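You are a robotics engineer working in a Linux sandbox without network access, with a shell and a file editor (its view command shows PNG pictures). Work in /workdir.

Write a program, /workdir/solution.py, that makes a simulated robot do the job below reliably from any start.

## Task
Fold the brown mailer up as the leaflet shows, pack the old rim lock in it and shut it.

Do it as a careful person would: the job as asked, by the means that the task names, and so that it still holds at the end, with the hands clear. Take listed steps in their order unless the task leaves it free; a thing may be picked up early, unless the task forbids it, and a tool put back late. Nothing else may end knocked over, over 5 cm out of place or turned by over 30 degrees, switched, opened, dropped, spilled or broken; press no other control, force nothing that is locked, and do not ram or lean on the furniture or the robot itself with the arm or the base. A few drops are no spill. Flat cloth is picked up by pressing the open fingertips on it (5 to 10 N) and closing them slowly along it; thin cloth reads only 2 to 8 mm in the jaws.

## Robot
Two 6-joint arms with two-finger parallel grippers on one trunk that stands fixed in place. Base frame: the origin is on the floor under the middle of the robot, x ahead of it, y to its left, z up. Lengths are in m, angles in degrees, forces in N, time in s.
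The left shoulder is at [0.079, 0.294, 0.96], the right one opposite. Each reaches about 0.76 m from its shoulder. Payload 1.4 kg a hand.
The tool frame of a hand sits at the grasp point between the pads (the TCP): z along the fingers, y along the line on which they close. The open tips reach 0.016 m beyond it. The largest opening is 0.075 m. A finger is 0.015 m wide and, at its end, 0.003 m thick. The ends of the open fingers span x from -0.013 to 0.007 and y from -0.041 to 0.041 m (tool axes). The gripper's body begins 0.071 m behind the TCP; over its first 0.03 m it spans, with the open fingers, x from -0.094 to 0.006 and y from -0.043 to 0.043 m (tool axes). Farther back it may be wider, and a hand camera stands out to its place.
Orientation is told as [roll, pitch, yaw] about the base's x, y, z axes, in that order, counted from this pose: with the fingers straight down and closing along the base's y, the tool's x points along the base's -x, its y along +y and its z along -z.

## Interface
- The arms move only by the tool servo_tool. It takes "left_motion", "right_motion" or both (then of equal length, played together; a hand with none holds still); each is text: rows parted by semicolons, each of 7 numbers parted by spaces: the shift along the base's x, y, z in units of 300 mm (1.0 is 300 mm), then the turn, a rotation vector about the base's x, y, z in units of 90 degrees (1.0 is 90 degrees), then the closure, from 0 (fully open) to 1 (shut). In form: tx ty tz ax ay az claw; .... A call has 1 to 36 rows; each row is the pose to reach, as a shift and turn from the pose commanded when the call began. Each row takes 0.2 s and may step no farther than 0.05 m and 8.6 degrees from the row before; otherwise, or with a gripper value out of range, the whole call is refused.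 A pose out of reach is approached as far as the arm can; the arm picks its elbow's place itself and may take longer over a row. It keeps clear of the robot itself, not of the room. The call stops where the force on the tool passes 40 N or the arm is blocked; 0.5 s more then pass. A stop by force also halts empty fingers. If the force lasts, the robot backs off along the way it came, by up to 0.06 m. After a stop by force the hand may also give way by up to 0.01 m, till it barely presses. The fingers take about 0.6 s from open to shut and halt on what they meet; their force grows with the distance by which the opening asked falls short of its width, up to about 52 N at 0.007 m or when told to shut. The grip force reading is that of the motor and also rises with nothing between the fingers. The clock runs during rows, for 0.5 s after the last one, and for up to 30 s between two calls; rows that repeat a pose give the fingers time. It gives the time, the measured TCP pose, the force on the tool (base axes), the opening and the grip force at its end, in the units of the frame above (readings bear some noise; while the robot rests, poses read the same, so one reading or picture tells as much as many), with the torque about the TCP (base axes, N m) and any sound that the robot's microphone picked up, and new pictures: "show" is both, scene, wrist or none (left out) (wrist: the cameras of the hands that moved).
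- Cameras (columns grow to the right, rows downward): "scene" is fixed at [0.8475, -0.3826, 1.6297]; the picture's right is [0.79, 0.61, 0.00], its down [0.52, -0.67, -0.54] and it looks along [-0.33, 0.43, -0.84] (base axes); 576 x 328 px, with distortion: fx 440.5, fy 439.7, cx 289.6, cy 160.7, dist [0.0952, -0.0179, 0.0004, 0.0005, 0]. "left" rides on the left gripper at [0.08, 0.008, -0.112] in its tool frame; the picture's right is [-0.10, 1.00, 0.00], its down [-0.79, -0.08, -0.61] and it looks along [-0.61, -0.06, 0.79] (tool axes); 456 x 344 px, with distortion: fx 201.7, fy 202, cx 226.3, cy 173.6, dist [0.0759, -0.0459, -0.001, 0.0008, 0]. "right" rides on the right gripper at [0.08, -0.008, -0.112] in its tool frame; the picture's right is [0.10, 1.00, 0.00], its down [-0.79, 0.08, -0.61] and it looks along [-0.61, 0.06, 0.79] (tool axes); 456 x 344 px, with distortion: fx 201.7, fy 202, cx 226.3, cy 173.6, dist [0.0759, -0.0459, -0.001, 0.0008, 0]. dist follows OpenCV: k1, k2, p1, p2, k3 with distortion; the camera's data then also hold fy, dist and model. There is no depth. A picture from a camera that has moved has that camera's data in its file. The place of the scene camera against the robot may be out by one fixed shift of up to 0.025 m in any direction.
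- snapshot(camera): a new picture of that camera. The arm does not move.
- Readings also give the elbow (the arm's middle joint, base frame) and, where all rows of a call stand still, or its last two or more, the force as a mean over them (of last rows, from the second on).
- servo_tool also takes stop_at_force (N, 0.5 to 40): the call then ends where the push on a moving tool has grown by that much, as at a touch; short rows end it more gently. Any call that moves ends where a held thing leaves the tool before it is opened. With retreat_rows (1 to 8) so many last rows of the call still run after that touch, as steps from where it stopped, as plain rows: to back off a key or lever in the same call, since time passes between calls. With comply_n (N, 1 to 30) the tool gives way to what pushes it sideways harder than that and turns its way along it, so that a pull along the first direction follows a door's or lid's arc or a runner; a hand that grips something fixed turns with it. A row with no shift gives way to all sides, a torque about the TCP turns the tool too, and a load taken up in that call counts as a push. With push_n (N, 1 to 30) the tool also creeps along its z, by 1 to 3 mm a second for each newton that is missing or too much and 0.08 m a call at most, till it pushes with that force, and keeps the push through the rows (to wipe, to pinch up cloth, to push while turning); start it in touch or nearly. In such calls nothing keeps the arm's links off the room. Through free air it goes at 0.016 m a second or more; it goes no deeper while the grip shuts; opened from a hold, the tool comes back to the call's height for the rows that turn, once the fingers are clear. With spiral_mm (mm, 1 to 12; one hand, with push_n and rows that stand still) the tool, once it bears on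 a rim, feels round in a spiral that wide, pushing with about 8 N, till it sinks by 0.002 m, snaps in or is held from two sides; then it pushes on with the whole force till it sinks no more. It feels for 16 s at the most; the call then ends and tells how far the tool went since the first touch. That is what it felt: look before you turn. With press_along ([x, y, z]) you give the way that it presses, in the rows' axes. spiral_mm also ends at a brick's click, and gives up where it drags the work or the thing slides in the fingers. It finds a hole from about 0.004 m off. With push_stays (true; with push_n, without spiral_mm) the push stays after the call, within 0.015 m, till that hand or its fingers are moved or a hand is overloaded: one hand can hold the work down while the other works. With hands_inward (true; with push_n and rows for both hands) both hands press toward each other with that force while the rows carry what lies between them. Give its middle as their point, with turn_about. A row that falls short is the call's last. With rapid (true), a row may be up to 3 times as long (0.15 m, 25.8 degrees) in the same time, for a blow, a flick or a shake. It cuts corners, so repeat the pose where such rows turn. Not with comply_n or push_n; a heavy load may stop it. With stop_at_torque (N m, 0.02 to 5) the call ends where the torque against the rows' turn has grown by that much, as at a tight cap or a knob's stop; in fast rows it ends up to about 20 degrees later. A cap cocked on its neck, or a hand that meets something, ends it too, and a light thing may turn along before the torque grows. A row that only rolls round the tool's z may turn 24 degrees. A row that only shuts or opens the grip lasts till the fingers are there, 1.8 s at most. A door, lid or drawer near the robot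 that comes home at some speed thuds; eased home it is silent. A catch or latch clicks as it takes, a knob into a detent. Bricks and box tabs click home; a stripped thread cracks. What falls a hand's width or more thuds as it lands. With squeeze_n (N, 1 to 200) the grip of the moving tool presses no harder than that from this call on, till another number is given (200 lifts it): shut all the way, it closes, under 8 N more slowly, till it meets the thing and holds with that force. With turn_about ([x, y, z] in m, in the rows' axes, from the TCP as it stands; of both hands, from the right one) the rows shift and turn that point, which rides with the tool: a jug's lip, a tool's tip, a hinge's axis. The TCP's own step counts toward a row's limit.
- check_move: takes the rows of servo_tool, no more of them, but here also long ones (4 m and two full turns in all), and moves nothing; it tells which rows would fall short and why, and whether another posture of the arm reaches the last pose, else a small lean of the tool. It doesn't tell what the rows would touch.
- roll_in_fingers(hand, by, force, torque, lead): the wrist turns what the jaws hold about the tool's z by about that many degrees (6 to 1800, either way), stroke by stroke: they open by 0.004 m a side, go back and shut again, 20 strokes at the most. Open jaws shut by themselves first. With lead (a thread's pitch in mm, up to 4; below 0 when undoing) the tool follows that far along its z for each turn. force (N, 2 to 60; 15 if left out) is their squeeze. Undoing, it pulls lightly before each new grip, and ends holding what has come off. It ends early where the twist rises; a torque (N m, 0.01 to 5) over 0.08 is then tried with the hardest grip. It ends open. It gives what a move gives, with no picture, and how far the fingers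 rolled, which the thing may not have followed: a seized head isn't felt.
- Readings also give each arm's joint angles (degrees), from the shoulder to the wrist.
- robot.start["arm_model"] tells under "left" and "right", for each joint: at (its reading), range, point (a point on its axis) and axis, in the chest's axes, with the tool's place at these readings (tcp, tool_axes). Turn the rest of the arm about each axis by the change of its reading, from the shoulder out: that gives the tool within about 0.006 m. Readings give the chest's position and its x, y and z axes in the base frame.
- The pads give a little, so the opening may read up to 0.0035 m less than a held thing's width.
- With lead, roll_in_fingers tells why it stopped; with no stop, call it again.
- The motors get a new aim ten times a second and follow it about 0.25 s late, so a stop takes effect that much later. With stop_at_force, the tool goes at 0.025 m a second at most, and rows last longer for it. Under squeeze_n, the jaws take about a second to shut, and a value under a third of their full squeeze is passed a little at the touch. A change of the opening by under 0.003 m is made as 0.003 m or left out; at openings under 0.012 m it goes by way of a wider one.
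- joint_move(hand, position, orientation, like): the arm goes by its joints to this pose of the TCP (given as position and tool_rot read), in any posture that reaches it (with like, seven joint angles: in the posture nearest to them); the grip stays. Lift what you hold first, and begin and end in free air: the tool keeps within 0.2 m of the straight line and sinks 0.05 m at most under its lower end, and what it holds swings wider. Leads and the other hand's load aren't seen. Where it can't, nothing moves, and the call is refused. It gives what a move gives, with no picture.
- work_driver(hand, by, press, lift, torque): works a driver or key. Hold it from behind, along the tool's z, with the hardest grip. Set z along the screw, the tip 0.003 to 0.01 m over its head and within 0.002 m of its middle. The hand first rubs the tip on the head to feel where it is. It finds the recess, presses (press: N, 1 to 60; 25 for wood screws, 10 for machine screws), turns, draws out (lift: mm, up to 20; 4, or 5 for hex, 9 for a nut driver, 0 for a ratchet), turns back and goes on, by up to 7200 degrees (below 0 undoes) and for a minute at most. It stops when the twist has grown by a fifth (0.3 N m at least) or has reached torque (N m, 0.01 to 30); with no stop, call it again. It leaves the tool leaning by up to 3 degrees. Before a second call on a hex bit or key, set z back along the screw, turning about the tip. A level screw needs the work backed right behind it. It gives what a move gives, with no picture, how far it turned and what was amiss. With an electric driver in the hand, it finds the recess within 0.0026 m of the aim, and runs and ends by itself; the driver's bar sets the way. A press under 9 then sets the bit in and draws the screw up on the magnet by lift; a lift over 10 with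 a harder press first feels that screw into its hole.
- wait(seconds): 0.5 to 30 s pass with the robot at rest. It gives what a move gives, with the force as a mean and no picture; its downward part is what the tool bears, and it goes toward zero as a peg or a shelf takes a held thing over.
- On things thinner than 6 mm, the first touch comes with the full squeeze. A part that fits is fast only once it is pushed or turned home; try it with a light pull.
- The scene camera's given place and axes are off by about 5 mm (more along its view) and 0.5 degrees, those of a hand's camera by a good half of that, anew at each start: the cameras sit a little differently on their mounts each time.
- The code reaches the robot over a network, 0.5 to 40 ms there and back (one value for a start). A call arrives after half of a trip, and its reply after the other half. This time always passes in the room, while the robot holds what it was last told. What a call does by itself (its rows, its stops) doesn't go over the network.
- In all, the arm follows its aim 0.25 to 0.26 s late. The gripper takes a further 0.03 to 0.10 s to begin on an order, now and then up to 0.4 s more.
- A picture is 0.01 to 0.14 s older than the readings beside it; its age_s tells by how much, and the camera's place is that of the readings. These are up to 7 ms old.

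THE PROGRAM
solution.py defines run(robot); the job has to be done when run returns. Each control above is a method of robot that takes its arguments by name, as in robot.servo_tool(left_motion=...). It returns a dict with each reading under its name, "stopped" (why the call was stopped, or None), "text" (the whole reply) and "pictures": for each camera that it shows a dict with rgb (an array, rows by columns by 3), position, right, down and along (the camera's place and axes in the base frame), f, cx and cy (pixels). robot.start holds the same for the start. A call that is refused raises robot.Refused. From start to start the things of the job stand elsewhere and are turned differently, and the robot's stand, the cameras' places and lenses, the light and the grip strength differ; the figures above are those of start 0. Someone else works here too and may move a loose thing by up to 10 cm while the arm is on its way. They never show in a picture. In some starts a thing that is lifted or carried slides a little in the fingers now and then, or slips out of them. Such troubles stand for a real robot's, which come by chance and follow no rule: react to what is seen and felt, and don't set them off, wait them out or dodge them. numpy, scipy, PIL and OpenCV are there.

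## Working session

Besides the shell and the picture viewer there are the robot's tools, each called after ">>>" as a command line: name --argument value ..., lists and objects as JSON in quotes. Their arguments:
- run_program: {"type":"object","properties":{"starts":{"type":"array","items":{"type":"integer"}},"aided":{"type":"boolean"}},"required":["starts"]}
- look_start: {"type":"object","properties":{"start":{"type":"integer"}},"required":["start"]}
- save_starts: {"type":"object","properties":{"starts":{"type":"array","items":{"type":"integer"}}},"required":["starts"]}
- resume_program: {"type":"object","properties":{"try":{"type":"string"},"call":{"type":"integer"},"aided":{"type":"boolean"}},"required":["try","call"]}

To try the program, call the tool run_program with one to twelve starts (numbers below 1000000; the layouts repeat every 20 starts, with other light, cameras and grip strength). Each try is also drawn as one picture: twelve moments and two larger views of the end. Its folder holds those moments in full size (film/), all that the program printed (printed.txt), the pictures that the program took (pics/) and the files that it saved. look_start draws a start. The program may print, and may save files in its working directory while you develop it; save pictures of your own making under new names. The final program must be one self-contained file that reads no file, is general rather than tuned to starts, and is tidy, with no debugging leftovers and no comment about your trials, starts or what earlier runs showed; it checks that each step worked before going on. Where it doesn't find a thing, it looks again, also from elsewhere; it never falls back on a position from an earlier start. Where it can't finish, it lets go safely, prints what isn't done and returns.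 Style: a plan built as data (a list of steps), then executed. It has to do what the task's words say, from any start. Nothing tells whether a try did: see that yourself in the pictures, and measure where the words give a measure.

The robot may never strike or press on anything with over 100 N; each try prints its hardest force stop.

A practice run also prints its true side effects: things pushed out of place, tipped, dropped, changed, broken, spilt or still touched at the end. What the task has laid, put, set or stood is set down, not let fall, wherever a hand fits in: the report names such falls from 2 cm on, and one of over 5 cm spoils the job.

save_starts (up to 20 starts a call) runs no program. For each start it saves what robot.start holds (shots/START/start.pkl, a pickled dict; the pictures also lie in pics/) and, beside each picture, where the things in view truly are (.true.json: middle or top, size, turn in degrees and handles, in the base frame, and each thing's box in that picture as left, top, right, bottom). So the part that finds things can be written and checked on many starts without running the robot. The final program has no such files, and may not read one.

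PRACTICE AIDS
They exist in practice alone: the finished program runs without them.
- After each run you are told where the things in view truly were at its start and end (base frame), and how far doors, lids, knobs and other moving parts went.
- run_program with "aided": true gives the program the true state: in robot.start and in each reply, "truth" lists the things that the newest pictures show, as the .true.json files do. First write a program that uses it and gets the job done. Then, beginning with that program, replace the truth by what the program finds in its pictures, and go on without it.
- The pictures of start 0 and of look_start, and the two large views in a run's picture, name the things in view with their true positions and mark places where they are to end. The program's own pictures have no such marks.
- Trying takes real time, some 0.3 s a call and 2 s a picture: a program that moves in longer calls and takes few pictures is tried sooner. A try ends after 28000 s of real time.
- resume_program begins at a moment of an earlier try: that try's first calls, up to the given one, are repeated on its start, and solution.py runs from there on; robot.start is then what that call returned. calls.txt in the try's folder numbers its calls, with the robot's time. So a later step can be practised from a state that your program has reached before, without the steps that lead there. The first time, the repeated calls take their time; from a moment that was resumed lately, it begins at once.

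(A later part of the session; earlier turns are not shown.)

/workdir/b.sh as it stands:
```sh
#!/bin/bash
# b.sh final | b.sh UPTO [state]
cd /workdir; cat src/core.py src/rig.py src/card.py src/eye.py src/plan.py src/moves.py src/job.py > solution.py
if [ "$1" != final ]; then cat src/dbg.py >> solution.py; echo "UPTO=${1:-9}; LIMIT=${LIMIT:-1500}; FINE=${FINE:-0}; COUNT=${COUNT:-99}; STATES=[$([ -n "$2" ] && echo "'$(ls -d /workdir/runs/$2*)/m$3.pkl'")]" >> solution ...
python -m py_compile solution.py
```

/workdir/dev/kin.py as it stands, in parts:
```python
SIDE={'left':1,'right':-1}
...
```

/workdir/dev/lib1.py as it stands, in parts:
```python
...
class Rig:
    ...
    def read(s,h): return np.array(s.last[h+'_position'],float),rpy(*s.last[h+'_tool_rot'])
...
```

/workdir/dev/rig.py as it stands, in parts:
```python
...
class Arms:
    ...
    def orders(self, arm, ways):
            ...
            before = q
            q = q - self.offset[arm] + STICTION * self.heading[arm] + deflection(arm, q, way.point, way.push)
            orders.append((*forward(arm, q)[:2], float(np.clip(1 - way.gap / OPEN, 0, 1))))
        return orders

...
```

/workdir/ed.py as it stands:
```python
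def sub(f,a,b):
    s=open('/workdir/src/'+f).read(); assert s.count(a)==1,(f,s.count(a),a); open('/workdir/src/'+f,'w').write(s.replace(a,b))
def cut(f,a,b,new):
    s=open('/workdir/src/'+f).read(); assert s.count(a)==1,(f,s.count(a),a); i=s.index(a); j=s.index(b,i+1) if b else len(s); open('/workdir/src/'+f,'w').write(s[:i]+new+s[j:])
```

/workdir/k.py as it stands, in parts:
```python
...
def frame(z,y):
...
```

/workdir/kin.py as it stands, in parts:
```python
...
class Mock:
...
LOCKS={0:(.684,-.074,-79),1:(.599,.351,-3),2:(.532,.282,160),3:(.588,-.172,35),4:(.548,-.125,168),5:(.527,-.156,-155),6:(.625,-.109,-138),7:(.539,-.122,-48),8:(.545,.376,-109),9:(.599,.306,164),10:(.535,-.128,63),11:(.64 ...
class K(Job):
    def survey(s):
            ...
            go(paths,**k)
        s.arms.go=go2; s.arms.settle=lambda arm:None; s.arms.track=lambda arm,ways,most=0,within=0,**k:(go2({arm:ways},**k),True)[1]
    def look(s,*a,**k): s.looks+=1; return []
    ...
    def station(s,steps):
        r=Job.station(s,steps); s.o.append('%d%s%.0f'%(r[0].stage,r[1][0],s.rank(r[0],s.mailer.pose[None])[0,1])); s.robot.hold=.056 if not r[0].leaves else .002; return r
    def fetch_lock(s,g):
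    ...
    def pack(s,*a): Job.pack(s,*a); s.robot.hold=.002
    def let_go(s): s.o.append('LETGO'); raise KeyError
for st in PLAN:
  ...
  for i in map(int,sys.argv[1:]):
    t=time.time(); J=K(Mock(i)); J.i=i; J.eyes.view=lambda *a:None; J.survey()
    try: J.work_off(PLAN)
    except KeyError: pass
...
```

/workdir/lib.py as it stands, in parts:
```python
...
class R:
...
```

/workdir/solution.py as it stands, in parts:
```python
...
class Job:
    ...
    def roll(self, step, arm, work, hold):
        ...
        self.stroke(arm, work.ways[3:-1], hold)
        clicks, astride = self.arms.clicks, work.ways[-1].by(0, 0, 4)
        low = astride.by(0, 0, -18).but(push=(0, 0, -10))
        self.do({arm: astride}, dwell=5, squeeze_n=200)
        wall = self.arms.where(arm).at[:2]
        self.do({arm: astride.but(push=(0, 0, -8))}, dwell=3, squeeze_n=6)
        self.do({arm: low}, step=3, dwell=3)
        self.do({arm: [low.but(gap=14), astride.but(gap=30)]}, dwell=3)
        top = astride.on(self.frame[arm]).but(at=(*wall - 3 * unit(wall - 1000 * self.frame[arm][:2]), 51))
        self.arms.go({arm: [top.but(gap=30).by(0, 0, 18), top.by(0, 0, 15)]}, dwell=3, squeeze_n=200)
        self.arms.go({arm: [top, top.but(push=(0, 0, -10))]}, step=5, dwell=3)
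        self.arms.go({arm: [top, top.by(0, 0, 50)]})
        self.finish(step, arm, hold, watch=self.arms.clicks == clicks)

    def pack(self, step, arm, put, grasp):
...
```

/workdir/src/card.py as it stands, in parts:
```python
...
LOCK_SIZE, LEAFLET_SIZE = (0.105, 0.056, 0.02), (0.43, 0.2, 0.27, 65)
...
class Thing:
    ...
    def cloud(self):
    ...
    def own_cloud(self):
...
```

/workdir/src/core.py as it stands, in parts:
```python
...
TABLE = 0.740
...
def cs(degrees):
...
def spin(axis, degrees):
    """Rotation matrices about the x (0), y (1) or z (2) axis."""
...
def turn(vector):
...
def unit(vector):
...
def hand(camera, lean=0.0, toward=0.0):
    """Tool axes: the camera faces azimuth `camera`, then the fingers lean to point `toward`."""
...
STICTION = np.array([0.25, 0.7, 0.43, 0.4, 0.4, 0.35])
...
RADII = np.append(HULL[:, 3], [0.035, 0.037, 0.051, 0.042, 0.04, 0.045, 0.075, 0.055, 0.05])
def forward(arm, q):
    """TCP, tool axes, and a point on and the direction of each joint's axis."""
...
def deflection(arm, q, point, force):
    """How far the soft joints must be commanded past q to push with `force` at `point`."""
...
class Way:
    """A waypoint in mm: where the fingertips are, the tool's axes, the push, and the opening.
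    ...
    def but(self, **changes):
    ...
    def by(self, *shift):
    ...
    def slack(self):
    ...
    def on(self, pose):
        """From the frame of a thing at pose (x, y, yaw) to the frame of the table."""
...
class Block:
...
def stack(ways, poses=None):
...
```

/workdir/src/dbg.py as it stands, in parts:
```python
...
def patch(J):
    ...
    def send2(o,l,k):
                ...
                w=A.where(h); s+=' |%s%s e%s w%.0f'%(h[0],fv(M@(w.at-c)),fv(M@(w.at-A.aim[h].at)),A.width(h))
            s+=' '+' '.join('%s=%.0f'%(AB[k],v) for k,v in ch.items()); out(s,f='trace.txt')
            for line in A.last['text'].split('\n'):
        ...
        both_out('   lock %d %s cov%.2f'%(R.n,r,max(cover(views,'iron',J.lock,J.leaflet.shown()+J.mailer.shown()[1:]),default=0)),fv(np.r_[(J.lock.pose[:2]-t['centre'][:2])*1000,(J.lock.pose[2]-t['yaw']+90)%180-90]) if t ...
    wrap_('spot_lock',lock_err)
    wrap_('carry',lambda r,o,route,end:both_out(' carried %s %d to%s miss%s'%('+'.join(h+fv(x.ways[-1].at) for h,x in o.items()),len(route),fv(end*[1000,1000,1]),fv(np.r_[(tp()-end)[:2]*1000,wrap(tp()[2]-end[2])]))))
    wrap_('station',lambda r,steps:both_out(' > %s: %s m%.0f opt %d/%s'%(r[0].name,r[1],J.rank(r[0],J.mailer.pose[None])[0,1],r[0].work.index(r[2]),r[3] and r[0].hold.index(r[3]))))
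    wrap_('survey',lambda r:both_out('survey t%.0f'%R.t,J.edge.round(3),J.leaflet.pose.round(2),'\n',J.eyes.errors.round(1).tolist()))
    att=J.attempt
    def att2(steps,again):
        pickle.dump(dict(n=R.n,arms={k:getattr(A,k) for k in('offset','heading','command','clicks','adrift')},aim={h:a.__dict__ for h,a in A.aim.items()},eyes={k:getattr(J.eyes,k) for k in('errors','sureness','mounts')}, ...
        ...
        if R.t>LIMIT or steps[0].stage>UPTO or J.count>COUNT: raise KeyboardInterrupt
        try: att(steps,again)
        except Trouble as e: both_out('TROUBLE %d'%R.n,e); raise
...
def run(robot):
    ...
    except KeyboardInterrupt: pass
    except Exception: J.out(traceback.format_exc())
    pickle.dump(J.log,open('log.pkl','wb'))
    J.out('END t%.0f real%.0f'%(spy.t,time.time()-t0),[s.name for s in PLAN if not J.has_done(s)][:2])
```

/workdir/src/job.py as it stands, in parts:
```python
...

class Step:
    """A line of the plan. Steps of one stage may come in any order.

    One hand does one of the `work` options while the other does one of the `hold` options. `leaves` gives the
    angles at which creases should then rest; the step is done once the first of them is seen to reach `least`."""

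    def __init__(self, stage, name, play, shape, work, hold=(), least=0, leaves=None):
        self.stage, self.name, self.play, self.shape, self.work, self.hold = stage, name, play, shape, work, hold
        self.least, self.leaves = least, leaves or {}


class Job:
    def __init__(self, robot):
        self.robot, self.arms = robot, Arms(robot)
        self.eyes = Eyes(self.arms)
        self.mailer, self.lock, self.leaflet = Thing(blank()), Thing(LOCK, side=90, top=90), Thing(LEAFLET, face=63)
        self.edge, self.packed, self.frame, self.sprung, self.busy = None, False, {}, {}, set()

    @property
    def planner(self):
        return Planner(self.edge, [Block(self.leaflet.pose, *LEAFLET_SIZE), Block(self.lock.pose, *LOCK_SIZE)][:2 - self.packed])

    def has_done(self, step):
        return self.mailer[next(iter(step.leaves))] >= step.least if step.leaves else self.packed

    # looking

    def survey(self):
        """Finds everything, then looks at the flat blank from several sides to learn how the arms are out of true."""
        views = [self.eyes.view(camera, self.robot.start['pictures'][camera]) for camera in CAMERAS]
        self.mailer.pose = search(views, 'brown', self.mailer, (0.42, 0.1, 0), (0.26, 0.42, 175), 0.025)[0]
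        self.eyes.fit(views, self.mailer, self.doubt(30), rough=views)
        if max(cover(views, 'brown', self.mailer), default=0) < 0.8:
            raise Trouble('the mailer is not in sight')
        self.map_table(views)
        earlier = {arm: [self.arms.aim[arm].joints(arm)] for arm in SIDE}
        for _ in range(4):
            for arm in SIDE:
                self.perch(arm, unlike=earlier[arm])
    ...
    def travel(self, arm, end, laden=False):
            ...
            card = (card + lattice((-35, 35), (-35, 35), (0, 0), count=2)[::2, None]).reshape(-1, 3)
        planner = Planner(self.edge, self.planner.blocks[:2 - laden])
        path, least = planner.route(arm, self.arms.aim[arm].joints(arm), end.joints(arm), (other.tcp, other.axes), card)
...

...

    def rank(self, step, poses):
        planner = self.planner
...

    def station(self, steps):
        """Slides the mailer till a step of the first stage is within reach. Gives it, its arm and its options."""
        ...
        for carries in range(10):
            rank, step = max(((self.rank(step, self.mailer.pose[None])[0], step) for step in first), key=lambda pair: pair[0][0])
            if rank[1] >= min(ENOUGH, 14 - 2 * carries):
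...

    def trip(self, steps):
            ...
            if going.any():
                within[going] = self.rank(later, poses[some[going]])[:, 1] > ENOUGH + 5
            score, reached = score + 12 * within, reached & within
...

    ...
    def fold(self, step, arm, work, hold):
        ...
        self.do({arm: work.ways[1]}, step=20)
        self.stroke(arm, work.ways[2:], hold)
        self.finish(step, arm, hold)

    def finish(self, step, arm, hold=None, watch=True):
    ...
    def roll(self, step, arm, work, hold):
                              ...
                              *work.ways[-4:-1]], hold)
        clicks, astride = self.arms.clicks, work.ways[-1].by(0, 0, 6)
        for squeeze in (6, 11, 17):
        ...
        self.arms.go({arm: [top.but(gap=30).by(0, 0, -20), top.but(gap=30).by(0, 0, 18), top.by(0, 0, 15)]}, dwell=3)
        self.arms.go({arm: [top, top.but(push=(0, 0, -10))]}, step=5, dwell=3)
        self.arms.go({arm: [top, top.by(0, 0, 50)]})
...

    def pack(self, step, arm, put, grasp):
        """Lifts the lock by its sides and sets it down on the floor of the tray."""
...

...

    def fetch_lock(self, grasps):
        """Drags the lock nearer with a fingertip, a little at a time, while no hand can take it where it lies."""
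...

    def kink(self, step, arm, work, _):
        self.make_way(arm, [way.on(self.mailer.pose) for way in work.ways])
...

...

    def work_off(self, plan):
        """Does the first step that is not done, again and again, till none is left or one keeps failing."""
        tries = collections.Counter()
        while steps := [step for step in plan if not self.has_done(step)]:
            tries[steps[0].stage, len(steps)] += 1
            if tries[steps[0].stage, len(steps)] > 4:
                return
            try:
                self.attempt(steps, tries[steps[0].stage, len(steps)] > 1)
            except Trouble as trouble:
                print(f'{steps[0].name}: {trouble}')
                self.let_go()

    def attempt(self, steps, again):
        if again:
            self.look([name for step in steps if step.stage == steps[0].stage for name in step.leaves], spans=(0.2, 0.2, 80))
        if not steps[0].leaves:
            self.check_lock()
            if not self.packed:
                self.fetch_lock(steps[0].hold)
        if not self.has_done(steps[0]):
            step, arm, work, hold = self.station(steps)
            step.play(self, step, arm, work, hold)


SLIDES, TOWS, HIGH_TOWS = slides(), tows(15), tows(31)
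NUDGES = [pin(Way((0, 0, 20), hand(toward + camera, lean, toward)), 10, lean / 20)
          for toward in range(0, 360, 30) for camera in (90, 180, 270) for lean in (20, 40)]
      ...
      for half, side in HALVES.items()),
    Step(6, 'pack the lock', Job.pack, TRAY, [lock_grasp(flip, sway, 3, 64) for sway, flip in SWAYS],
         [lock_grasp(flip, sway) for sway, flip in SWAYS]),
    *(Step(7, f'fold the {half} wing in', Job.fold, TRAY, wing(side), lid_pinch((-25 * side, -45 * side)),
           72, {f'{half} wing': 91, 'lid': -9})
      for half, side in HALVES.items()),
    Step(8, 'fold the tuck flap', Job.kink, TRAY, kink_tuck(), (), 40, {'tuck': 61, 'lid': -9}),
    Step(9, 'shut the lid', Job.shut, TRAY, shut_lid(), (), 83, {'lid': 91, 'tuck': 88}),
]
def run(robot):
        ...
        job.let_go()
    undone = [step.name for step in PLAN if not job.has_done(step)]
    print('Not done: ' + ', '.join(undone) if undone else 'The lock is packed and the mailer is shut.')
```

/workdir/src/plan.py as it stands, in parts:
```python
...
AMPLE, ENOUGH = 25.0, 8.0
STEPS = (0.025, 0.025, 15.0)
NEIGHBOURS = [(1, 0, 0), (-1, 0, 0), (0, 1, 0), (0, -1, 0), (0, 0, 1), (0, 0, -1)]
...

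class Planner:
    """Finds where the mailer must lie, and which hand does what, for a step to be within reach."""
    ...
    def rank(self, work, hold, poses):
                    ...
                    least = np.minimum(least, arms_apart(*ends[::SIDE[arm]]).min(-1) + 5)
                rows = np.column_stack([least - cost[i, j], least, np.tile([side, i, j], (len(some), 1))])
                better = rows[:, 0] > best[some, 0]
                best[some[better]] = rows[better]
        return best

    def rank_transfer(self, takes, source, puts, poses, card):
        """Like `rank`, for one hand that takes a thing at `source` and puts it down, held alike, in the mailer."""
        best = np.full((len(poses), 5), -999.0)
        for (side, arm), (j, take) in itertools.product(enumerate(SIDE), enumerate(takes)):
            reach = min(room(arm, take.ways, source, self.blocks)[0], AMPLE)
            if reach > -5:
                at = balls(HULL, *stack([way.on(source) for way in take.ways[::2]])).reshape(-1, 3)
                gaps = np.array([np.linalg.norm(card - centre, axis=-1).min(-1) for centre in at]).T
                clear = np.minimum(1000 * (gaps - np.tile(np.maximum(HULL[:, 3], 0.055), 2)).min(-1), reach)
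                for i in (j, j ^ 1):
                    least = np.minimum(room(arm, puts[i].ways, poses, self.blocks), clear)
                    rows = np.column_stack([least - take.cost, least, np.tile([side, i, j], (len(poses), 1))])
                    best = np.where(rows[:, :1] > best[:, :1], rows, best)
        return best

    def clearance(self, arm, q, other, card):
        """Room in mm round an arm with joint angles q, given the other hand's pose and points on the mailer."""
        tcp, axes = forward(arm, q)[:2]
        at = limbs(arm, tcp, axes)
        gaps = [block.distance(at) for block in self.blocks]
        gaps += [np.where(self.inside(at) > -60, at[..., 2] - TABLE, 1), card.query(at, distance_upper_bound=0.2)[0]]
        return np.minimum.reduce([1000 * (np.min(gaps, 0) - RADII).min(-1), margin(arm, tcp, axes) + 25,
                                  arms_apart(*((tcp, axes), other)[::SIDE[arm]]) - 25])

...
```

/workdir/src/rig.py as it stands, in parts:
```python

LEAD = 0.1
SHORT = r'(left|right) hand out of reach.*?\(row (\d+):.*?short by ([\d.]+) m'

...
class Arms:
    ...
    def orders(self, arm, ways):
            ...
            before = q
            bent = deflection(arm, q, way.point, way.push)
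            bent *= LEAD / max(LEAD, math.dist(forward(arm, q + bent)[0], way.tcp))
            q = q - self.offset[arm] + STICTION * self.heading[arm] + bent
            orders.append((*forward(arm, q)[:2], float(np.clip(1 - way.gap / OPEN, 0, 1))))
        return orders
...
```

```bash
cd /workdir && cat > e1.py <<'E'
from ed import *
sub('rig.py','''            bent = deflection(arm, q, way.point, way.push)
            bent *= LEAD / max(LEAD, math.dist(forward(arm, q + bent)[0], way.tcp))
            q = q - self.offset[arm] + STICTION * self.heading[arm] + bent
''','''            q = q - self.offset[arm] + STICTION * self.heading[arm] + deflection(arm, q, way.point, way.push)
''')
sub('rig.py','LEAD = 0.1\n','')
cut('job.py','''        clicks, astride = self.arms.clicks''','''        self.arms.go({arm: [top, top.but(push''','''        clicks, astride = self.arms.clicks, work.ways[-1].by(0, 0, 4)
        self.do({arm: astride})
        for squeeze in (6, 11, 17):
            self.arms.grip(arm, 0)
            wall, low = self.arms.where(arm).at[:2], astride.by(0, 0, -18).but(push=(0, 0, -3 - 1.2 * squeeze))
            self.do({arm: astride.but(push=low.push - (0, 0, -2))}, dwell=3, squeeze_n=squeeze)
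            self.do({arm: low}, step=3, dwell=3)
            self.do({arm: [low.slack().but(gap=14), astride.but(gap=18, insist=2)]}, dwell=2, squeeze_n=200)
            if self.arms.clicks > clicks:
                break
        top = astride.on(self.frame[arm]).but(at=(*wall - 3 * unit(wall - 1000 * self.frame[arm][:2]), 51))
        self.arms.go({arm: [top.but(gap=25).by(0, 0, 18), top.by(0, 0, 15)]}, dwell=3)
''')
sub('job.py','low.push - (0, 0, -2)','0.8 * low.push')
sub('job.py','''        self.stroke(arm, work.ways[2:], hold)
        self.finish(step, arm, hold)
''','''        if self.stroke(arm, work.ways[2:], hold) > 14:
            raise Trouble('the card did not give way')
        self.finish(step, arm, hold)
''')
cut('plan.py','''    def rank_transfer(''','''    def clearance(''','''    def rank_transfer(self, takes, source, puts, poses, card):
        """Like `rank`, for one hand that takes a thing at `source` and puts it down, held alike, in the mailer."""
        best = np.full((len(poses), 5), -999.0)
        for (side, arm), (j, take) in itertools.product(enumerate(SIDE), enumerate(takes)):
            reach = min(room(arm, take.ways, source, self.blocks)[0], AMPLE)
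            if reach > -5:
                clear = np.minimum(spare(arm, [way.on(source) for way in take.ways[::2]], poses, card), reach)
                for i in (j, j ^ 1):
                    least = np.minimum(room(arm, puts[i].ways, poses, self.blocks), clear)
                    best = bettered(best, least - take.cost, least, side, i, j)
        return best

    def rank_drag(self, options, source, goal, poses, card):
        """Like `rank`, for one hand that drags a thing from `source` to `goal`, clear of the mailer."""
        best, ends = np.full((len(poses), 5), -999.0), np.array([source, source + LEG * unit(goal - source)])
        reach = np.array([self.margins(arm, options, ends).min(-1) for arm in SIDE])
        for side, i in np.argwhere(reach >= min(reach.max() - 3, AMPLE)):
            ways = [options[i].ways[2].on(pose) for pose in np.linspace(source, goal, 3)]
            least = spare(list(SIDE)[side], ways, poses, card) + min(reach[side, i] + 10, 0) * 99
            best = bettered(best, least - options[i].cost, least, side, i, 0)
        return best

''')
sub('plan.py','''class Planner:''','''def spare(arm, ways, poses, card):
    """Room in mm between an arm at these waypoints, with what it may hold, and the mailer at each of the poses."""
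    at = (limbs(arm, *stack(ways)) - (poses * (1, 1, 0))[:, None, None]) @ spin(2, poses[:, 2])[:, None]
    gaps = cKDTree(card).query(at, distance_upper_bound=0.1)[0] - np.maximum(RADII, 0.055)
    return np.minimum(1000 * gaps.min((1, 2)), AMPLE)


def bettered(best, *columns):
    """Row by row the better of two tables, whose first column is the score."""
    rows = np.column_stack(np.broadcast_arrays(*columns))
    return np.where(rows[:, :1] > best[:, :1], rows, best)


class Planner:''')
sub('plan.py','''                rows = np.column_stack([least - cost[i, j], least, np.tile([side, i, j], (len(some), 1))])
                better = rows[:, 0] > best[some, 0]
                best[some[better]] = rows[better]
''','''                best[some] = bettered(best[some], least - cost[i, j], least, side, i, j)
''')
sub('plan.py','STEPS = (0.025, 0.025, 15.0)','STEPS, LEG = (0.025, 0.025, 15.0), 0.06')
cut('job.py','class Step:','class Job:','''class Step:
    """A line of the plan. Steps of one stage may come in any order.

    One hand does one of the `work` options while the other does one of the `hold` options. `leaves` gives the
    angles at which creases should then rest; the step is done once the first of them is seen to reach `least`."""

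    def __init__(self, stage, name, play, shape, work, hold=(), least=0, leaves=None):
        self.stage, self.name, self.play, self.shape, self.work, self.hold = stage, name, play, shape, work, hold
        self.least, self.leaves = least, leaves or {}

    def is_done(self, job):
        return job.mailer[next(iter(self.leaves))] >= self.least

    def rank(self, job, poses):
        return job.planner().rank(self.work, self.hold, poses)


class Fetch(Step):
    """The step that drags the lock to where a hand can take it."""

    def is_done(self, job):
        return job.packed or job.lock_reach(job.lock.pose[None])[0] >= ENOUGH

    def rank(self, job, poses):
        return job.planner(lock=False).rank_drag(self.work, job.lock.pose, job.lock_goal(), poses, job.mailer.own_cloud())


class Pack(Step):
    """The step that takes the lock with one of the `hold` options and sets it down with one of the `work` options."""

    def is_done(self, job):
        return job.packed

    def rank(self, job, poses):
        return job.planner(lock=False).rank_transfer(self.hold, job.lock.pose, self.work, poses, job.mailer.own_cloud())


''')
cut('job.py','''    @property
    def planner''','''    # looking''','''    def planner(self, lock=True):
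        blocks = [Block(self.leaflet.pose, *LEAFLET_SIZE)] + [Block(self.lock.pose, *LOCK_SIZE)] * (lock and not self.packed)
        return Planner(self.edge, blocks)

''')
cut('job.py','''    def rank(self, step, poses):''','''    def station(''','''    def lock_reach(self, poses):
        return np.max([self.planner(lock=False).margins(arm, LOCK_GRASPS, poses) for arm in SIDE], (0, 1))

    def lock_goal(self):
        """The nearest place where a hand can take the lock, if possible by a way that is clear of the mailer."""
        pose, (c, s) = self.lock.pose, cs(np.arange(0, 360, 15))
        shifts = np.concatenate([far * np.column_stack([c, s, 0 * c]) for far in np.arange(0.04, 0.3, 0.03)])
        spots = np.insert(np.linspace(pose, pose + shifts, 5)[1:, :, :2], 2, TABLE, -1)
        clear = np.clip(1000 * cKDTree(self.mailer.cloud()).query(spots)[0].min(0) - 75, -5, 0)
        score = np.minimum(self.lock_reach(pose + shifts), 35) + np.minimum(self.planner().inside(spots).min(0) - 70, 0)
        return pose + shifts[np.argmax(score + clear - 100 * np.linalg.norm(shifts, axis=1))]

''')
cut('job.py','''    def fetch_lock(''','''    def kink(''','''    def fetch(self, step, arm, work, _):
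        """Drags the lock a little nearer with a fingertip."""
        leg = LEG * unit(self.lock_goal() - self.lock.pose)
        self.reach_lock(arm, work.ways)
        self.do({arm: work.ways}, step=10)
        self.drag({arm: work.ways[-1]}, [self.lock.pose + leg], LOCK_WEIGHT)
        self.lock.pose = self.lock.pose + leg
        self.release({arm: work})

''')
cut('job.py','''    def work_off(''','''SLIDES,''','''    def work_off(self, plan):
        """Does the first step that is not done, again and again, till none is left or one keeps failing."""
        tries = collections.Counter()
        while steps := [step for step in plan if not step.is_done(self)]:
            tries[steps[0], len(steps)] += 1
            if tries[steps[0], len(steps)] > (9 if isinstance(steps[0], Fetch) else 4):
                return
            try:
                self.attempt(steps, tries[steps[0], len(steps)] > 1)
            except Trouble as trouble:
                print(f'{steps[0].name}: {trouble}')
                self.let_go()

    def attempt(self, steps, again):
        """Looks first if something went amiss or the lock is next, and then does a step if that changes nothing."""
        if again:
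            self.look([name for step in steps if step.stage == steps[0].stage for name in step.leaves], spans=(0.2, 0.2, 80))
        if not steps[0].leaves:
            self.check_lock()
        if steps[0] is next((step for step in PLAN if not step.is_done(self)), None):
            step, arm, work, hold = self.station(steps)
            step.play(self, step, arm, work, hold)


''')
cut('job.py','NUDGES = ','PLAN = ','''NUDGES = [pin(Way((0, 0, 20), hand(toward + camera, lean, toward)), 10, lean / 20) for toward in range(0, 360, 30)
          for camera, lean in ((180, 20), (90, 20), (270, 20), (180, 40), (90, 40), (270, 40), (90, 55), (270, 55))]
SWAYS = list(itertools.product((15, 5, 25, 35, 45), FLIPS))
LOCK_GRASPS = [lock_grasp(flip, sway) for sway, flip in SWAYS]

''')
cut('job.py',"    Step(6, 'pack the lock'","    *(Step(7","""    Fetch(6, 'bring the lock within reach', Job.fetch, TRAY, NUDGES),
    Pack(7, 'pack the lock', Job.pack, TRAY, [lock_grasp(flip, sway, 3, 64) for sway, flip in SWAYS], LOCK_GRASPS),
""")
sub('job.py',"Step(9, 'shut","Step(10, 'shut"); sub('job.py',"Step(8, 'fold","Step(9, 'fold"); sub('job.py',"*(Step(7, f'fold","*(Step(8, f'fold")
s=open('src/job.py').read()
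import re
s=s.replace('Planner(self.edge, self.planner.blocks[:2 - laden])','self.planner(lock=not laden)')
s=re.sub(r'self\.planner(?!\()','self.planner()',s).replace('self.rank(step, ','step.rank(self, ').replace('self.rank(later, ','later.rank(self, ').replace('job.has_done(step)','step.is_done(job)')
open('src/job.py','w').write(s)
s=open('src/dbg.py').read()
s=s.replace('J.rank(r[0],J.mailer.pose[None])','r[0].rank(J,J.mailer.pose[None])').replace('J.has_done(s)','s.is_done(J)')
s=s.replace("""            s+=' '+' '.join(""","""            lk=R.now.get('old rim lock')
            if lk and math.dist(lk['centre'],prev.get('lk',(0,0,0)))>.004: prev['lk']=lk['centre']; both_out('    %d lock at'%R.n,fv(np.array(lk['centre'])*1000),lk['yaw'])
            s+=' '+' '.join(""")
open('src/dbg.py','w').write(s)
s=open('kin.py').read()
s=s.replace("s.rank(r[0],s.mailer.pose[None])","r[0].rank(s,s.mailer.pose[None])")
i=s.index("    def fetch_lock"); j=s.index("    def pack")
s=s[:i]+s[j:]
s=s.replace("s.arms.track=lambda arm,ways,most=0,within=0,**k:(go2({arm:ways},**k),True)[1]","s.arms.track=lambda paths,within=0,**k:(go2(paths,**k),0)[1]; s.eyes.view=lambda *a:None")
s=s.replace("s.robot.hold=.056 if not r[0].leaves else .002","s.robot.hold=.056 if isinstance(r[0],Pack) else .002")
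s=s.replace("def let_go(s): s.o.append('LETGO')","def let_go(s): s.o.append('LETGO')")
s=s.replace("    try: J.work_off(PLAN)","    if i>=20: pass\n    try: J.work_off(PLAN)").replace("J=K(Mock(i)); J.i=i;","J=K(Mock(i%20)); J.i=i%20; LOCKS[0]=(.712,.02,-80) if i==20 else LOCKS[0];")
open('kin.py','w').write(s)
E
python e1.py; sed -i 's/UPTO=${1:-9}/UPTO=${1:-10}/' b.sh; ./b.sh 10; export OMP_NUM_THREADS=1; (python kin.py 0 2 > /tmp/a &  python kin.py 20 11 >/tmp/b; wait; cat /tmp/a /tmp/b)
```

```text
0 [lr4 42 -2 -38] !c-12 1r20 2r20 3l20 [l12 42 21 -83] 4r25 4r25 4l25 4l25 5r25 5l25 6r25 6r25 [l6 35 16 -98] 7l21 8r25 8l19 9r25 10r25 | t530 cpu44 calls245 looks47
2 [lr7 31 19 -7] !c-15 1r10 2r9 3l13 [l10 38 24 -82] 4r25 4r25 4l16 4l14 [l3 41 19 -82] 5l23 5r16 [l16 36 22 83] 7l25 8r22 8l24 [l7 36 24 -7] 9l25 10l25 | t534 cpu36 calls255 looks50
20 [lr4 42 -2 -38] !c-12 1r20 2r20 3l20 [l5 47 -2 -83] 4r25 4l25 4r25 4l25 5r25 5l25 [l13 45 26 -68] 6r25 6r25 [l10 35 16 -98] !c-15 7l20 8r25 8l19 9r25 10r25 | t560 cpu53 calls260 looks49
11 [lr3 41 -5 -34] [l2 41 -10 -34] 1r25 2r25 3l25 [l12 43 8 -94] 4l25 4l25 4r25 4r22 5l25 5r25 6r25 6r25 [l7 36 15 -109] 7r25 8l25 8r17 9r25 10r25 | t553 cpu51 calls260 looks49
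```

```bash
cd /workdir && cat > e1.py <<'E'
from ed import *
cut('job.py','''    def work_off(''','''SLIDES,''','''    def pending(self, plan):
        return [step for step in plan if not step.is_done(self)]

    def work_off(self, plan):
        """Does the first step that is not done, again and again, till none is left or one keeps failing."""
        tries = collections.Counter()
        while steps := self.pending(plan):
            tries[steps[0], len(steps)] += 1
            if tries[steps[0], len(steps)] > (9 if isinstance(steps[0], Fetch) else 4):
                return
            try:
                self.attempt(plan, steps, tries[steps[0], len(steps)] > 1)
            except Trouble as trouble:
                print(f'{steps[0].name}: {trouble}')
                self.let_go()

    def attempt(self, plan, steps, again):
        """Does one step, after a new look if it is a second try or the lock's turn."""
        if again:
            self.look([name for step in steps if step.stage == steps[0].stage for name in step.leaves], spans=(0.2, 0.2, 80))
        if not steps[0].leaves:
            self.check_lock()
        if steps := self.pending(plan):
            step, arm, work, hold = self.station(steps)
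            step.play(self, step, arm, work, hold)


''')
sub('job.py','[step.name for step in PLAN if not step.is_done(job)]','[step.name for step in job.pending(PLAN)]')
sub('dbg.py','def att2(steps,again):','def att2(plan,steps,again):'); sub('dbg.py','try: att(steps,again)','try: att(plan,steps,again)')
sub('dbg.py','J.out(traceback.format_exc())',"J.out('\\n'.join(traceback.format_exc().split('\\n')[-8:]))")
sub('dbg.py','''    wrap_('spot_lock',lock_err)''','''    wrap_('spot_lock',lock_err); wrap_('stroke',lambda r,*a:out('   stroke miss %.0f'%r,f='trace.txt'))''')
E
python e1.py; ./b.sh 10; (for i in $(seq 1 12); do sleep 60; ps -eo pcpu,rss,args --sort=-pcpu | head -8 | cut -c1-120; echo; done > /tmp/ps.txt 2>&1 &)
```

```text
(no output)
```

>>> run_program --starts '[3,9,0,2]' --aided true

```text
start 3: the program ran to its end; ended at 1324 s after 845 calls; force stops 1, the hardest at 40 N; side effects: none; picture: runs/067_start3/film.png
truly, at the start (base frame, m): brown mailer middle [0.392, -0.008, 0.741], turned -16.0 degrees; old rim lock middle [0.588, -0.172, 0.75], turned 35.0 degrees; brown mailer inside top [0.393, -0.004, 0.743], turned -16.0 degrees; brown mailer front wall middle [0.373, -0.078, 0.741], turned to 0.0 degrees (shut 90.0, open 0.0); brown mailer left back ear middle [0.31, 0.09, 0.741], turned to 0.0 degrees (shut 90.0, open 0.0); brown mailer left inner wall middle [0.232, 0.037, 0.741], turned to 0.0 degrees (shut 90.0, open 0.0); brown mailer left wall top middle [0.258, 0.03, 0.741], turned to -0.0 degrees (shut 90.0, open 0.0); brown mailer left outer wall middle [0.284, 0.023, 0.741], turned to -0.0 degrees (shut 90.0, open 0.0); brown mailer left front ear middle [0.271, -0.048, 0.741], turned to -0.0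 degrees (shut 90.0, open 0.0); brown mailer right front ear middle [0.475, -0.106, 0.741], turned to -0.0 degrees (shut 90.0, open 0.0); brown mailer left lid wing middle [0.341, 0.159, 0.741], turned to 0.0 degrees (shut 90.0, open 0.0); brown mailer back wall middle [0.412, 0.063, 0.741], turned to -0.0 degrees (shut 90.0, open 0.0); brown mailer lid middle [0.432, 0.132, 0.741], turned to -0.0 degrees (shut 90.0, open 0.0); brown mailer right outer wall middle [0.501, -0.038, 0.741], turned to -0.0 degrees (shut 90.0, open 0.0); brown mailer right wall top middle [0.527, -0.045, 0.741], turned to 0.0 degrees (shut 90.0, open 0.0); brown mailer tuck flap middle [0.45, 0.198, 0.741], turned to -0.0 degrees (shut 90.0, open 0.0)
truly, at the end (base frame, m): brown mailer middle [0.558, 0.016, 0.741], turned -103.0 degrees; old rim lock middle [0.589, -0.172, 0.75], turned 35.0 degrees; brown mailer inside top [0.562, 0.015, 0.743], turned -103.0 degrees; brown mailer left inner wall middle [0.582, 0.115, 0.794], turned to 70.9 degrees (shut 90.0, open 0.0); brown mailer left lid wing middle [0.649, 0.091, 0.836], turned to 0.0 degrees (shut 90.0, open 0.0); brown mailer right front ear middle [0.496, -0.058, 0.772], turned to 88.6 degrees (shut 90.0, open 0.0); brown mailer right inner wall middle [0.536, -0.079, 0.796], turned to 74.6 degrees (shut 90.0, open 0.0); brown mailer left wall top middle [0.586, 0.135, 0.779], turned to 35.1 degrees (shut 90.0, open 0.0); brown mailer left front ear middle [0.535, 0.109, 0.772], turned to 87.7 degrees (shut 90.0, open 0.0); brown mailer right wall top middle [0.531, -0.1, 0.783], turned to 29.4 degrees (shut 90.0, open 0.0); brown mailer tuck flap middle [0.643, -0.004, 0.901], turned to -0.7 degrees (shut 90.0, open 0.0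); mailer leaflet middle [0.633, 0.319, 0.873], turned -43.0 degrees; brown mailer left outer wall middle [0.582, 0.118, 0.759], turned to 45.7 degrees (shut 90.0, open 0.0); brown mailer right lid wing middle [0.606, -0.092, 0.836], turned to 0.6 degrees (shut 90.0, open 0.0); brown mailer front wall middle [0.498, 0.03, 0.761], turned to 56.8 degrees (shut 90.0, open 0.0); brown mailer right outer wall middle [0.535, -0.085, 0.761], turned to 52.1 degrees (shut 90.0, open 0.0)
truly, parts that move: brown mailer front wall turns from 90 (shut) to 0 (open) degrees: 0 at the start, 0 to 102.3 on the way, 56.8 at the end; brown mailer left back ear turns from 90 (shut) to 0 (open) degrees: 0 at the start, -10.5 to 144.2 on the way, 84.5 at the end; brown mailer left inner wall turns from 90 (shut) to 0 (open) degrees: 0 at the start, 0 to 121.5 on the way, 70.9 at the end; brown mailer left wall top turns from 90 (shut) to 0 (open) degrees: -0 at the start, -0 to 64.6 on the way, 35.1 at the end; brown mailer left outer wall turns from 90 (shut) to 0 (open) degrees: -0 at the start, -0 to 90.6 on the way, 45.7 at the end; brown mailer left front ear turns from 90 (shut) to 0 (open) degrees: -0 at the start, -0 to 153.4 on the way, 87.7 at the end; brown mailer right front ear turns from 90 (shut) to 0 (open) degrees: -0 at the start, -0.4 to 154.7 on the way, 88.6 at the end; brown mailer left lid wing turns from 90 (shut) to 0 (open) degrees: 0 at the start, 0 to 0.1 on the way, 0 at the end
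raise the back wall: the card did not give way
roll the left side wall over: stopped in row 10 (left hand): the force on the tool passed its limit at 40 N (the readings are from after the stop); the commanded pose is now the measured one
roll the right side wall over: stopped in row 8 (right hand): the arm was blocked; the commanded pose is now the measured one
roll the right side wall over: stopped in row 11 (right hand): the arm was blocked; the commanded pose is now the measured one

start 9: the program ran to its end; ended at 260 s after 161 calls; force stops 0; side effects: none; picture: runs/067_start9/film.png
truly, at the start (base frame, m): brown mailer middle [0.371, 0.319, 0.741], turned 46.0 degrees; old rim lock middle [0.599, 0.306, 0.75], turned 164.0 degrees; brown mailer inside top [0.368, 0.322, 0.743], turned 46.0 degrees; brown mailer left back ear middle [0.245, 0.294, 0.741], turned to 0.0 degrees (shut 90.0, open 0.0); brown mailer left outer wall middle [0.292, 0.239, 0.741], turned to -0.0 degrees (shut 90.0, open 0.0); brown mailer left lid wing middle [0.2, 0.354, 0.741], turned to 0.0 degrees (shut 90.0, open 0.0); brown mailer left wall top middle [0.273, 0.219, 0.741], turned to -0.0 degrees (shut 90.0, open 0.0); brown mailer back wall middle [0.318, 0.37, 0.741], turned to -0.0 degrees (shut 90.0, open 0.0); brown mailer left inner wall middle [0.254, 0.2, 0.741], turned to 0.0 degrees (shut 90.0, open 0.0); brown mailer lid middle [0.267, 0.421, 0.741], turned to -0.0 degrees (shut 90.0, open 0.0); brown mailer left front ear middle [0.348, 0.193, 0.741], turned to -0.0 degrees (shut 90.0, open 0.0); brown mailer tuck flap middle [0.218, 0.468, 0.741], turned to -0.0 degrees (shut 90.0, open 0.0); brown mailer front wall middle [0.423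, 0.268, 0.741], turned to 0.0 degrees (shut 90.0, open 0.0); brown mailer right back ear middle [0.393, 0.445, 0.741], turned to 0.0 degrees (shut 90.0, open 0.0); brown mailer right lid wing middle [0.332, 0.489, 0.741], turned to 0.0 degrees (shut 90.0, open 0.0); brown mailer right outer wall middle [0.449, 0.399, 0.741], turned to -0.0 degrees (shut 90.0, open 0.0)
truly, at the end (base frame, m): brown mailer middle [0.344, 0.155, 0.742], turned 6.0 degrees; old rim lock middle [0.599, 0.306, 0.75], turned 164.0 degrees; brown mailer inside top [0.343, 0.159, 0.743], turned 6.0 degrees; brown mailer left front ear middle [0.245, 0.073, 0.742], turned to 0.0 degrees (shut 90.0, open 0.0); brown mailer left outer wall middle [0.232, 0.144, 0.742], turned to 0.0 degrees (shut 90.0, open 0.0); brown mailer left wall top middle [0.205, 0.142, 0.742], turned to -0.0 degrees (shut 90.0, open 0.0); brown mailer left inner wall middle [0.178, 0.139, 0.742], turned to -0.0 degrees (shut 90.0, open 0.0); brown mailer left back ear middle [0.231, 0.217, 0.742], turned to 0.1 degrees (shut 90.0, open 0.0); brown mailer front wall middle [0.351, 0.082, 0.742], turned to 0.1 degrees (shut 90.0, open 0.0); brown mailer tuck flap middle [0.323, 0.368, 0.742], turned to 0.1 degrees (shut 90.0, open 0.0); brown mailer lid middle [0.33, 0.3, 0.742], turned to 0.0 degrees (shut 90.0, open 0.0); brown mailer left lid wing middle [0.236, 0.292, 0.742], turned to 0.1 degrees (shut 90.0, open 0.0); brown mailer back wall middle [0.337, 0.229, 0.742], turned to -0.0 degrees (shut 90.0, open 0.0); brown mailer right lid wing middle [0.423, 0.31, 0.742], turned to 0.1 degrees (shut 90.0, open 0.0); brown mailer right front ear middle [0.456, 0.094, 0.742], turned to 0.1 degrees (shut 90.0,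 open 0.0); brown mailer right outer wall middle [0.456, 0.166, 0.742], turned to 0.0 degrees (shut 90.0, open 0.0)
truly, parts that move: brown mailer left back ear turns from 90 (shut) to 0 (open) degrees: 0 at the start, 0 to 0.1 on the way, 0.1 at the end; brown mailer left outer wall turns from 90 (shut) to 0 (open) degrees: -0 at the start, -0 to 0.1 on the way, 0 at the end; brown mailer left lid wing turns from 90 (shut) to 0 (open) degrees: 0 at the start, 0 to 0.1 on the way, 0.1 at the end; brown mailer left wall top turns from 90 (shut) to 0 (open) degrees: -0 at the start, -0 to -0 on the way, -0 at the end; brown mailer back wall turns from 90 (shut) to 0 (open) degrees: -0 at the start, -0 to -0 on the way, -0 at the end; brown mailer left inner wall turns from 90 (shut) to 0 (open) degrees: 0 at the start, 0 to 0 on the way, -0 at the end; brown mailer lid turns from 90 (shut) to 0 (open) degrees: -0 at the start, -0 to -0 on the way, 0 at the end; brown mailer left front ear turns from 90 (shut) to 0 (open) degrees: -0 at the start, -0 to -0 on the way, 0 at the end
break the back crease: stopped in row 7 (right hand): the arm was blocked (hand on something outside); the commanded pose is now the measured one
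break the back crease: stopped in row 12 (right hand): the arm was blocked (hand on something outside); the commanded pose is now the measured one
break the back crease: stopped in row 9 (right hand): the arm was blocked (hand on something outside); the commanded pose is now the measured one
break the back crease: stopped in row 10 (right hand): the arm was blocked (hand on something outside); the commanded pose is now the measured one

start 0: the program ran to its end; ended at 765 s after 507 calls; force stops 0; side effects: none; picture: runs/067_start0/film.png
truly, at the start (base frame, m): brown mailer middle [0.443, 0.029, 0.741], turned -53.0 degrees; old rim lock middle [0.684, -0.074, 0.75], turned -79.0 degrees; brown mailer inside top [0.447, 0.031, 0.743], turned -53.0 degrees; brown mailer left inner wall middle [0.344, 0.162, 0.741], turned to 0.0 degrees (shut 90.0, open 0.0); brown mailer left wall top middle [0.36, 0.14, 0.741], turned to -0.0 degrees (shut 90.0, open 0.0); brown mailer left outer wall middle [0.376, 0.119, 0.741], turned to -0.0 degrees (shut 90.0, open 0.0); brown mailer left back ear middle [0.438, 0.157, 0.741], turned to 0.0 degrees (shut 90.0, open 0.0); brown mailer left front ear middle [0.322, 0.07, 0.741], turned to -0.0 degrees (shut 90.0, open 0.0); brown mailer left lid wing middle [0.504, 0.192, 0.741], turned to 0.0 degrees (shut 90.0, open 0.0); brown mailer back wall middle [0.502, 0.073, 0.741], turned to -0.0 degrees (shut 90.0, open 0.0); brown mailer front wall middle [0.385, -0.015, 0.741], turned to 0.0 degrees (shut 90.0, open 0.0); brown mailer lid middle [0.56, 0.116, 0.741], turned to -0.0 degrees (shut 90.0, open 0.0); brown mailer tuck flap middle [0.615, 0.156, 0.741], turned to -0.0 degrees (shut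 90.0, open 0.0); brown mailer right back ear middle [0.565, -0.013, 0.741], turned to 0.0 degrees (shut 90.0, open 0.0); brown mailer right outer wall middle [0.511, -0.062, 0.741], turned to -0.0 degrees (shut 90.0, open 0.0); brown mailer right front ear middle [0.449, -0.1, 0.741], turned to -0.0 degrees (shut 90.0, open 0.0)
truly, at the end (base frame, m): brown mailer middle [0.429, -0.037, 0.743], turned -33.0 degrees; old rim lock middle [0.684, -0.074, 0.75], turned -79.0 degrees; brown mailer inside top [0.431, -0.034, 0.744], turned -33.0 degrees; brown mailer tuck flap middle [0.502, 0.072, 0.885], turned to 0.6 degrees (shut 90.0, open 0.0); brown mailer left lid wing middle [0.403, 0.095, 0.828], turned to 2.7 degrees (shut 90.0, open 0.0); brown mailer lid middle [0.482, 0.044, 0.826], turned to 0.2 degrees (shut 90.0, open 0.0); brown mailer left back ear middle [0.373, 0.071, 0.764], turned to 1.8 degrees (shut 90.0, open 0.0); brown mailer front wall middle [0.396, -0.088, 0.764], turned to 63.1 degrees (shut 90.0, open 0.0); brown mailer left front ear middle [0.308, -0.028, 0.765], turned to 4.2 degrees (shut 90.0, open 0.0); brown mailer back wall middle [0.462, 0.015, 0.764], turned to 59.9 degrees (shut 90.0, open 0.0); brown mailer right lid wing middle [0.562, -0.006, 0.826], turned to -0.8 degrees (shut 90.0, open 0.0); brown mailer left outer wall middle [0.334, 0.024, 0.743], turned to -3.0 degrees (shut 90.0, open 0.0); brown mailer left wall top middle [0.311, 0.039, 0.742], turned to 1.0 degrees (shut 90.0, open 0.0); brown mailer right front ear middle [0.486, -0.145, 0.762], turned to 1.4 degrees (shut 90.0, open 0.0); brown mailer left inner wall middle [0.289, 0.053, 0.742], turned to 1.0 degrees (shut 90.0, open 0.0); brown mailer right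 outer wall middle [0.523, -0.098, 0.742], turned to 0.4 degrees (shut 90.0, open 0.0)
truly, parts that move: brown mailer left inner wall turns from 90 (shut) to 0 (open) degrees: 0 at the start, -0.3 to 1.5 on the way, 1 at the end; brown mailer left wall top turns from 90 (shut) to 0 (open) degrees: -0 at the start, -0.3 to 1.5 on the way, 1 at the end; brown mailer left outer wall turns from 90 (shut) to 0 (open) degrees: -0 at the start, -14.7 to 2.1 on the way, -3 at the end; brown mailer left back ear turns from 90 (shut) to 0 (open) degrees: 0 at the start, -4.1 to 7.8 on the way, 1.8 at the end; brown mailer left front ear turns from 90 (shut) to 0 (open) degrees: -0 at the start, -0 to 16.7 on the way, 4.2 at the end; brown mailer left lid wing turns from 90 (shut) to 0 (open) degrees: 0 at the start, 0 to 4.1 on the way, 2.7 at the end; brown mailer back wall turns from 90 (shut) to 0 (open) degrees: -0 at the start, -0 to 136.7 on the way, 59.9 at the end; brown mailer front wall turns from 90 (shut) to 0 (open) degrees: 0 at the start, -109 to 113.7 on the way, 63.1 at the end
raise the back wall: the card did not give way
raise the back wall: the mailer has moved
raise the back wall: the mailer has moved
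fold the left back ear in: the fingers missed the card

start 2: the program ran to its end; ended at 40 s after 13 calls; force stops 0; side effects: none; picture: runs/067_start2/film.png
truly, at the start (base frame, m): brown mailer middle [0.259, 0.288, 0.741], turned -19.0 degrees; old rim lock middle [0.532, 0.282, 0.75], turned 160.0 degrees; brown mailer inside top [0.261, 0.291, 0.743], turned -19.0 degrees; brown mailer lid middle [0.308, 0.425, 0.741], turned to -0.0 degrees (shut 90.0, open 0.0); brown mailer back wall middle [0.284, 0.357, 0.741], turned to -0.0 degrees (shut 90.0, open 0.0); brown mailer left lid wing middle [0.219, 0.457, 0.741], turned to 0.0 degrees (shut 90.0, open 0.0); brown mailer left back ear middle [0.183, 0.391, 0.741], turned to 0.0 degrees (shut 90.0, open 0.0); brown mailer right front ear middle [0.335, 0.184, 0.741], turned to -0.0 degrees (shut 90.0, open 0.0); brown mailer tuck flap middle [0.331, 0.489, 0.741], turned to -0.0 degrees (shut 90.0, open 0.0); brown mailer front wall middle [0.235, 0.219, 0.741], turned to 0.0 degrees (shut 90.0, open 0.0); brown mailer right lid wing middle [0.397, 0.394, 0.741], turned to 0.0 degrees (shut 90.0, open 0.0); mailer leaflet middle [0.258, 0.642, 0.873], turned -6.0 degrees; brown mailer left outer wall middle [0.153, 0.325, 0.741], turned to -0.0 degrees (shut 90.0, open 0.0); brown mailer right back ear middle [0.383, 0.32, 0.741], turned to 0.0 degrees (shut 90.0, open 0.0); brown mailer left wall top middle [0.127, 0.334, 0.741], turned to -0.0 degrees (shut 90.0, open 0.0); brown mailer left inner wall middle [0.102, 0.343, 0.741], turned to 0.0 degrees (shut 90.0, open 0.0)
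truly, at the end (base frame, m): brown mailer middle [0.259, 0.288, 0.741], turned -19.0 degrees; old rim lock middle [0.532, 0.282, 0.75], turned 160.0 degrees; brown mailer inside top [0.261, 0.291, 0.743], turned -19.0 degrees; brown mailer left front ear middle [0.135, 0.255, 0.741], turned to -0.0 degrees (shut 90.0, open 0.0); brown mailer front wall middle [0.235, 0.219, 0.741], turned to 0.0 degrees (shut 90.0, open 0.0); brown mailer left outer wall middle [0.153, 0.325, 0.741], turned to -0.0 degrees (shut 90.0, open 0.0); brown mailer left wall top middle [0.127, 0.334, 0.741], turned to -0.0 degrees (shut 90.0, open 0.0); brown mailer right front ear middle [0.335, 0.184, 0.741], turned to -0.0 degrees (shut 90.0, open 0.0); brown mailer left inner wall middle [0.102, 0.343, 0.741], turned to 0.0 degrees (shut 90.0, open 0.0); brown mailer back wall middle [0.284, 0.357, 0.741], turned to -0.0 degrees (shut 90.0, open 0.0); brown mailer left back ear middle [0.183, 0.391, 0.741], turned to 0.0 degrees (shut 90.0, open 0.0); brown mailer lid middle [0.308, 0.425, 0.741], turned to -0.0 degrees (shut 90.0, open 0.0); brown mailer left lid wing middle [0.219, 0.457, 0.741], turned to 0.0 degrees (shut 90.0, open 0.0); brown mailer right back ear middle [0.383, 0.32, 0.741], turned to 0.0 degrees (shut 90.0, open 0.0); brown mailer right outer wall middle [0.365, 0.25, 0.741], turned to -0.0 degrees (shut 90.0, open 0.0); brown mailer right lid wing middle [0.397, 0.394, 0.741], turned to 0.0 degrees (shut 90.0, open 0.0)
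truly, parts that move: brown mailer lid turns from 90 (shut) to 0 (open) degrees: -0 at the start, -0 to -0 on the way, -0 at the end; brown mailer back wall turns from 90 (shut) to 0 (open) degrees: -0 at the start, -0 to -0 on the way, -0 at the end; brown mailer left lid wing turns from 90 (shut) to 0 (open) degrees: 0 at the start, 0 to 0 on the way, 0 at the end; brown mailer left back ear turns from 90 (shut) to 0 (open) degrees: 0 at the start, 0 to 0 on the way, 0 at the end; brown mailer right front ear turns from 90 (shut) to 0 (open) degrees: -0 at the start, -0 to -0 on the way, -0 at the end; brown mailer tuck flap turns from 90 (shut) to 0 (open) degrees: -0 at the start, -0 to -0 on the way, -0 at the end; brown mailer front wall turns from 90 (shut) to 0 (open) degrees: 0 at the start, 0 to 0 on the way, 0 at the end; brown mailer right lid wing turns from 90 (shut) to 0 (open) degrees: 0 at the start, 0 to 0 on the way, 0 at the end
```

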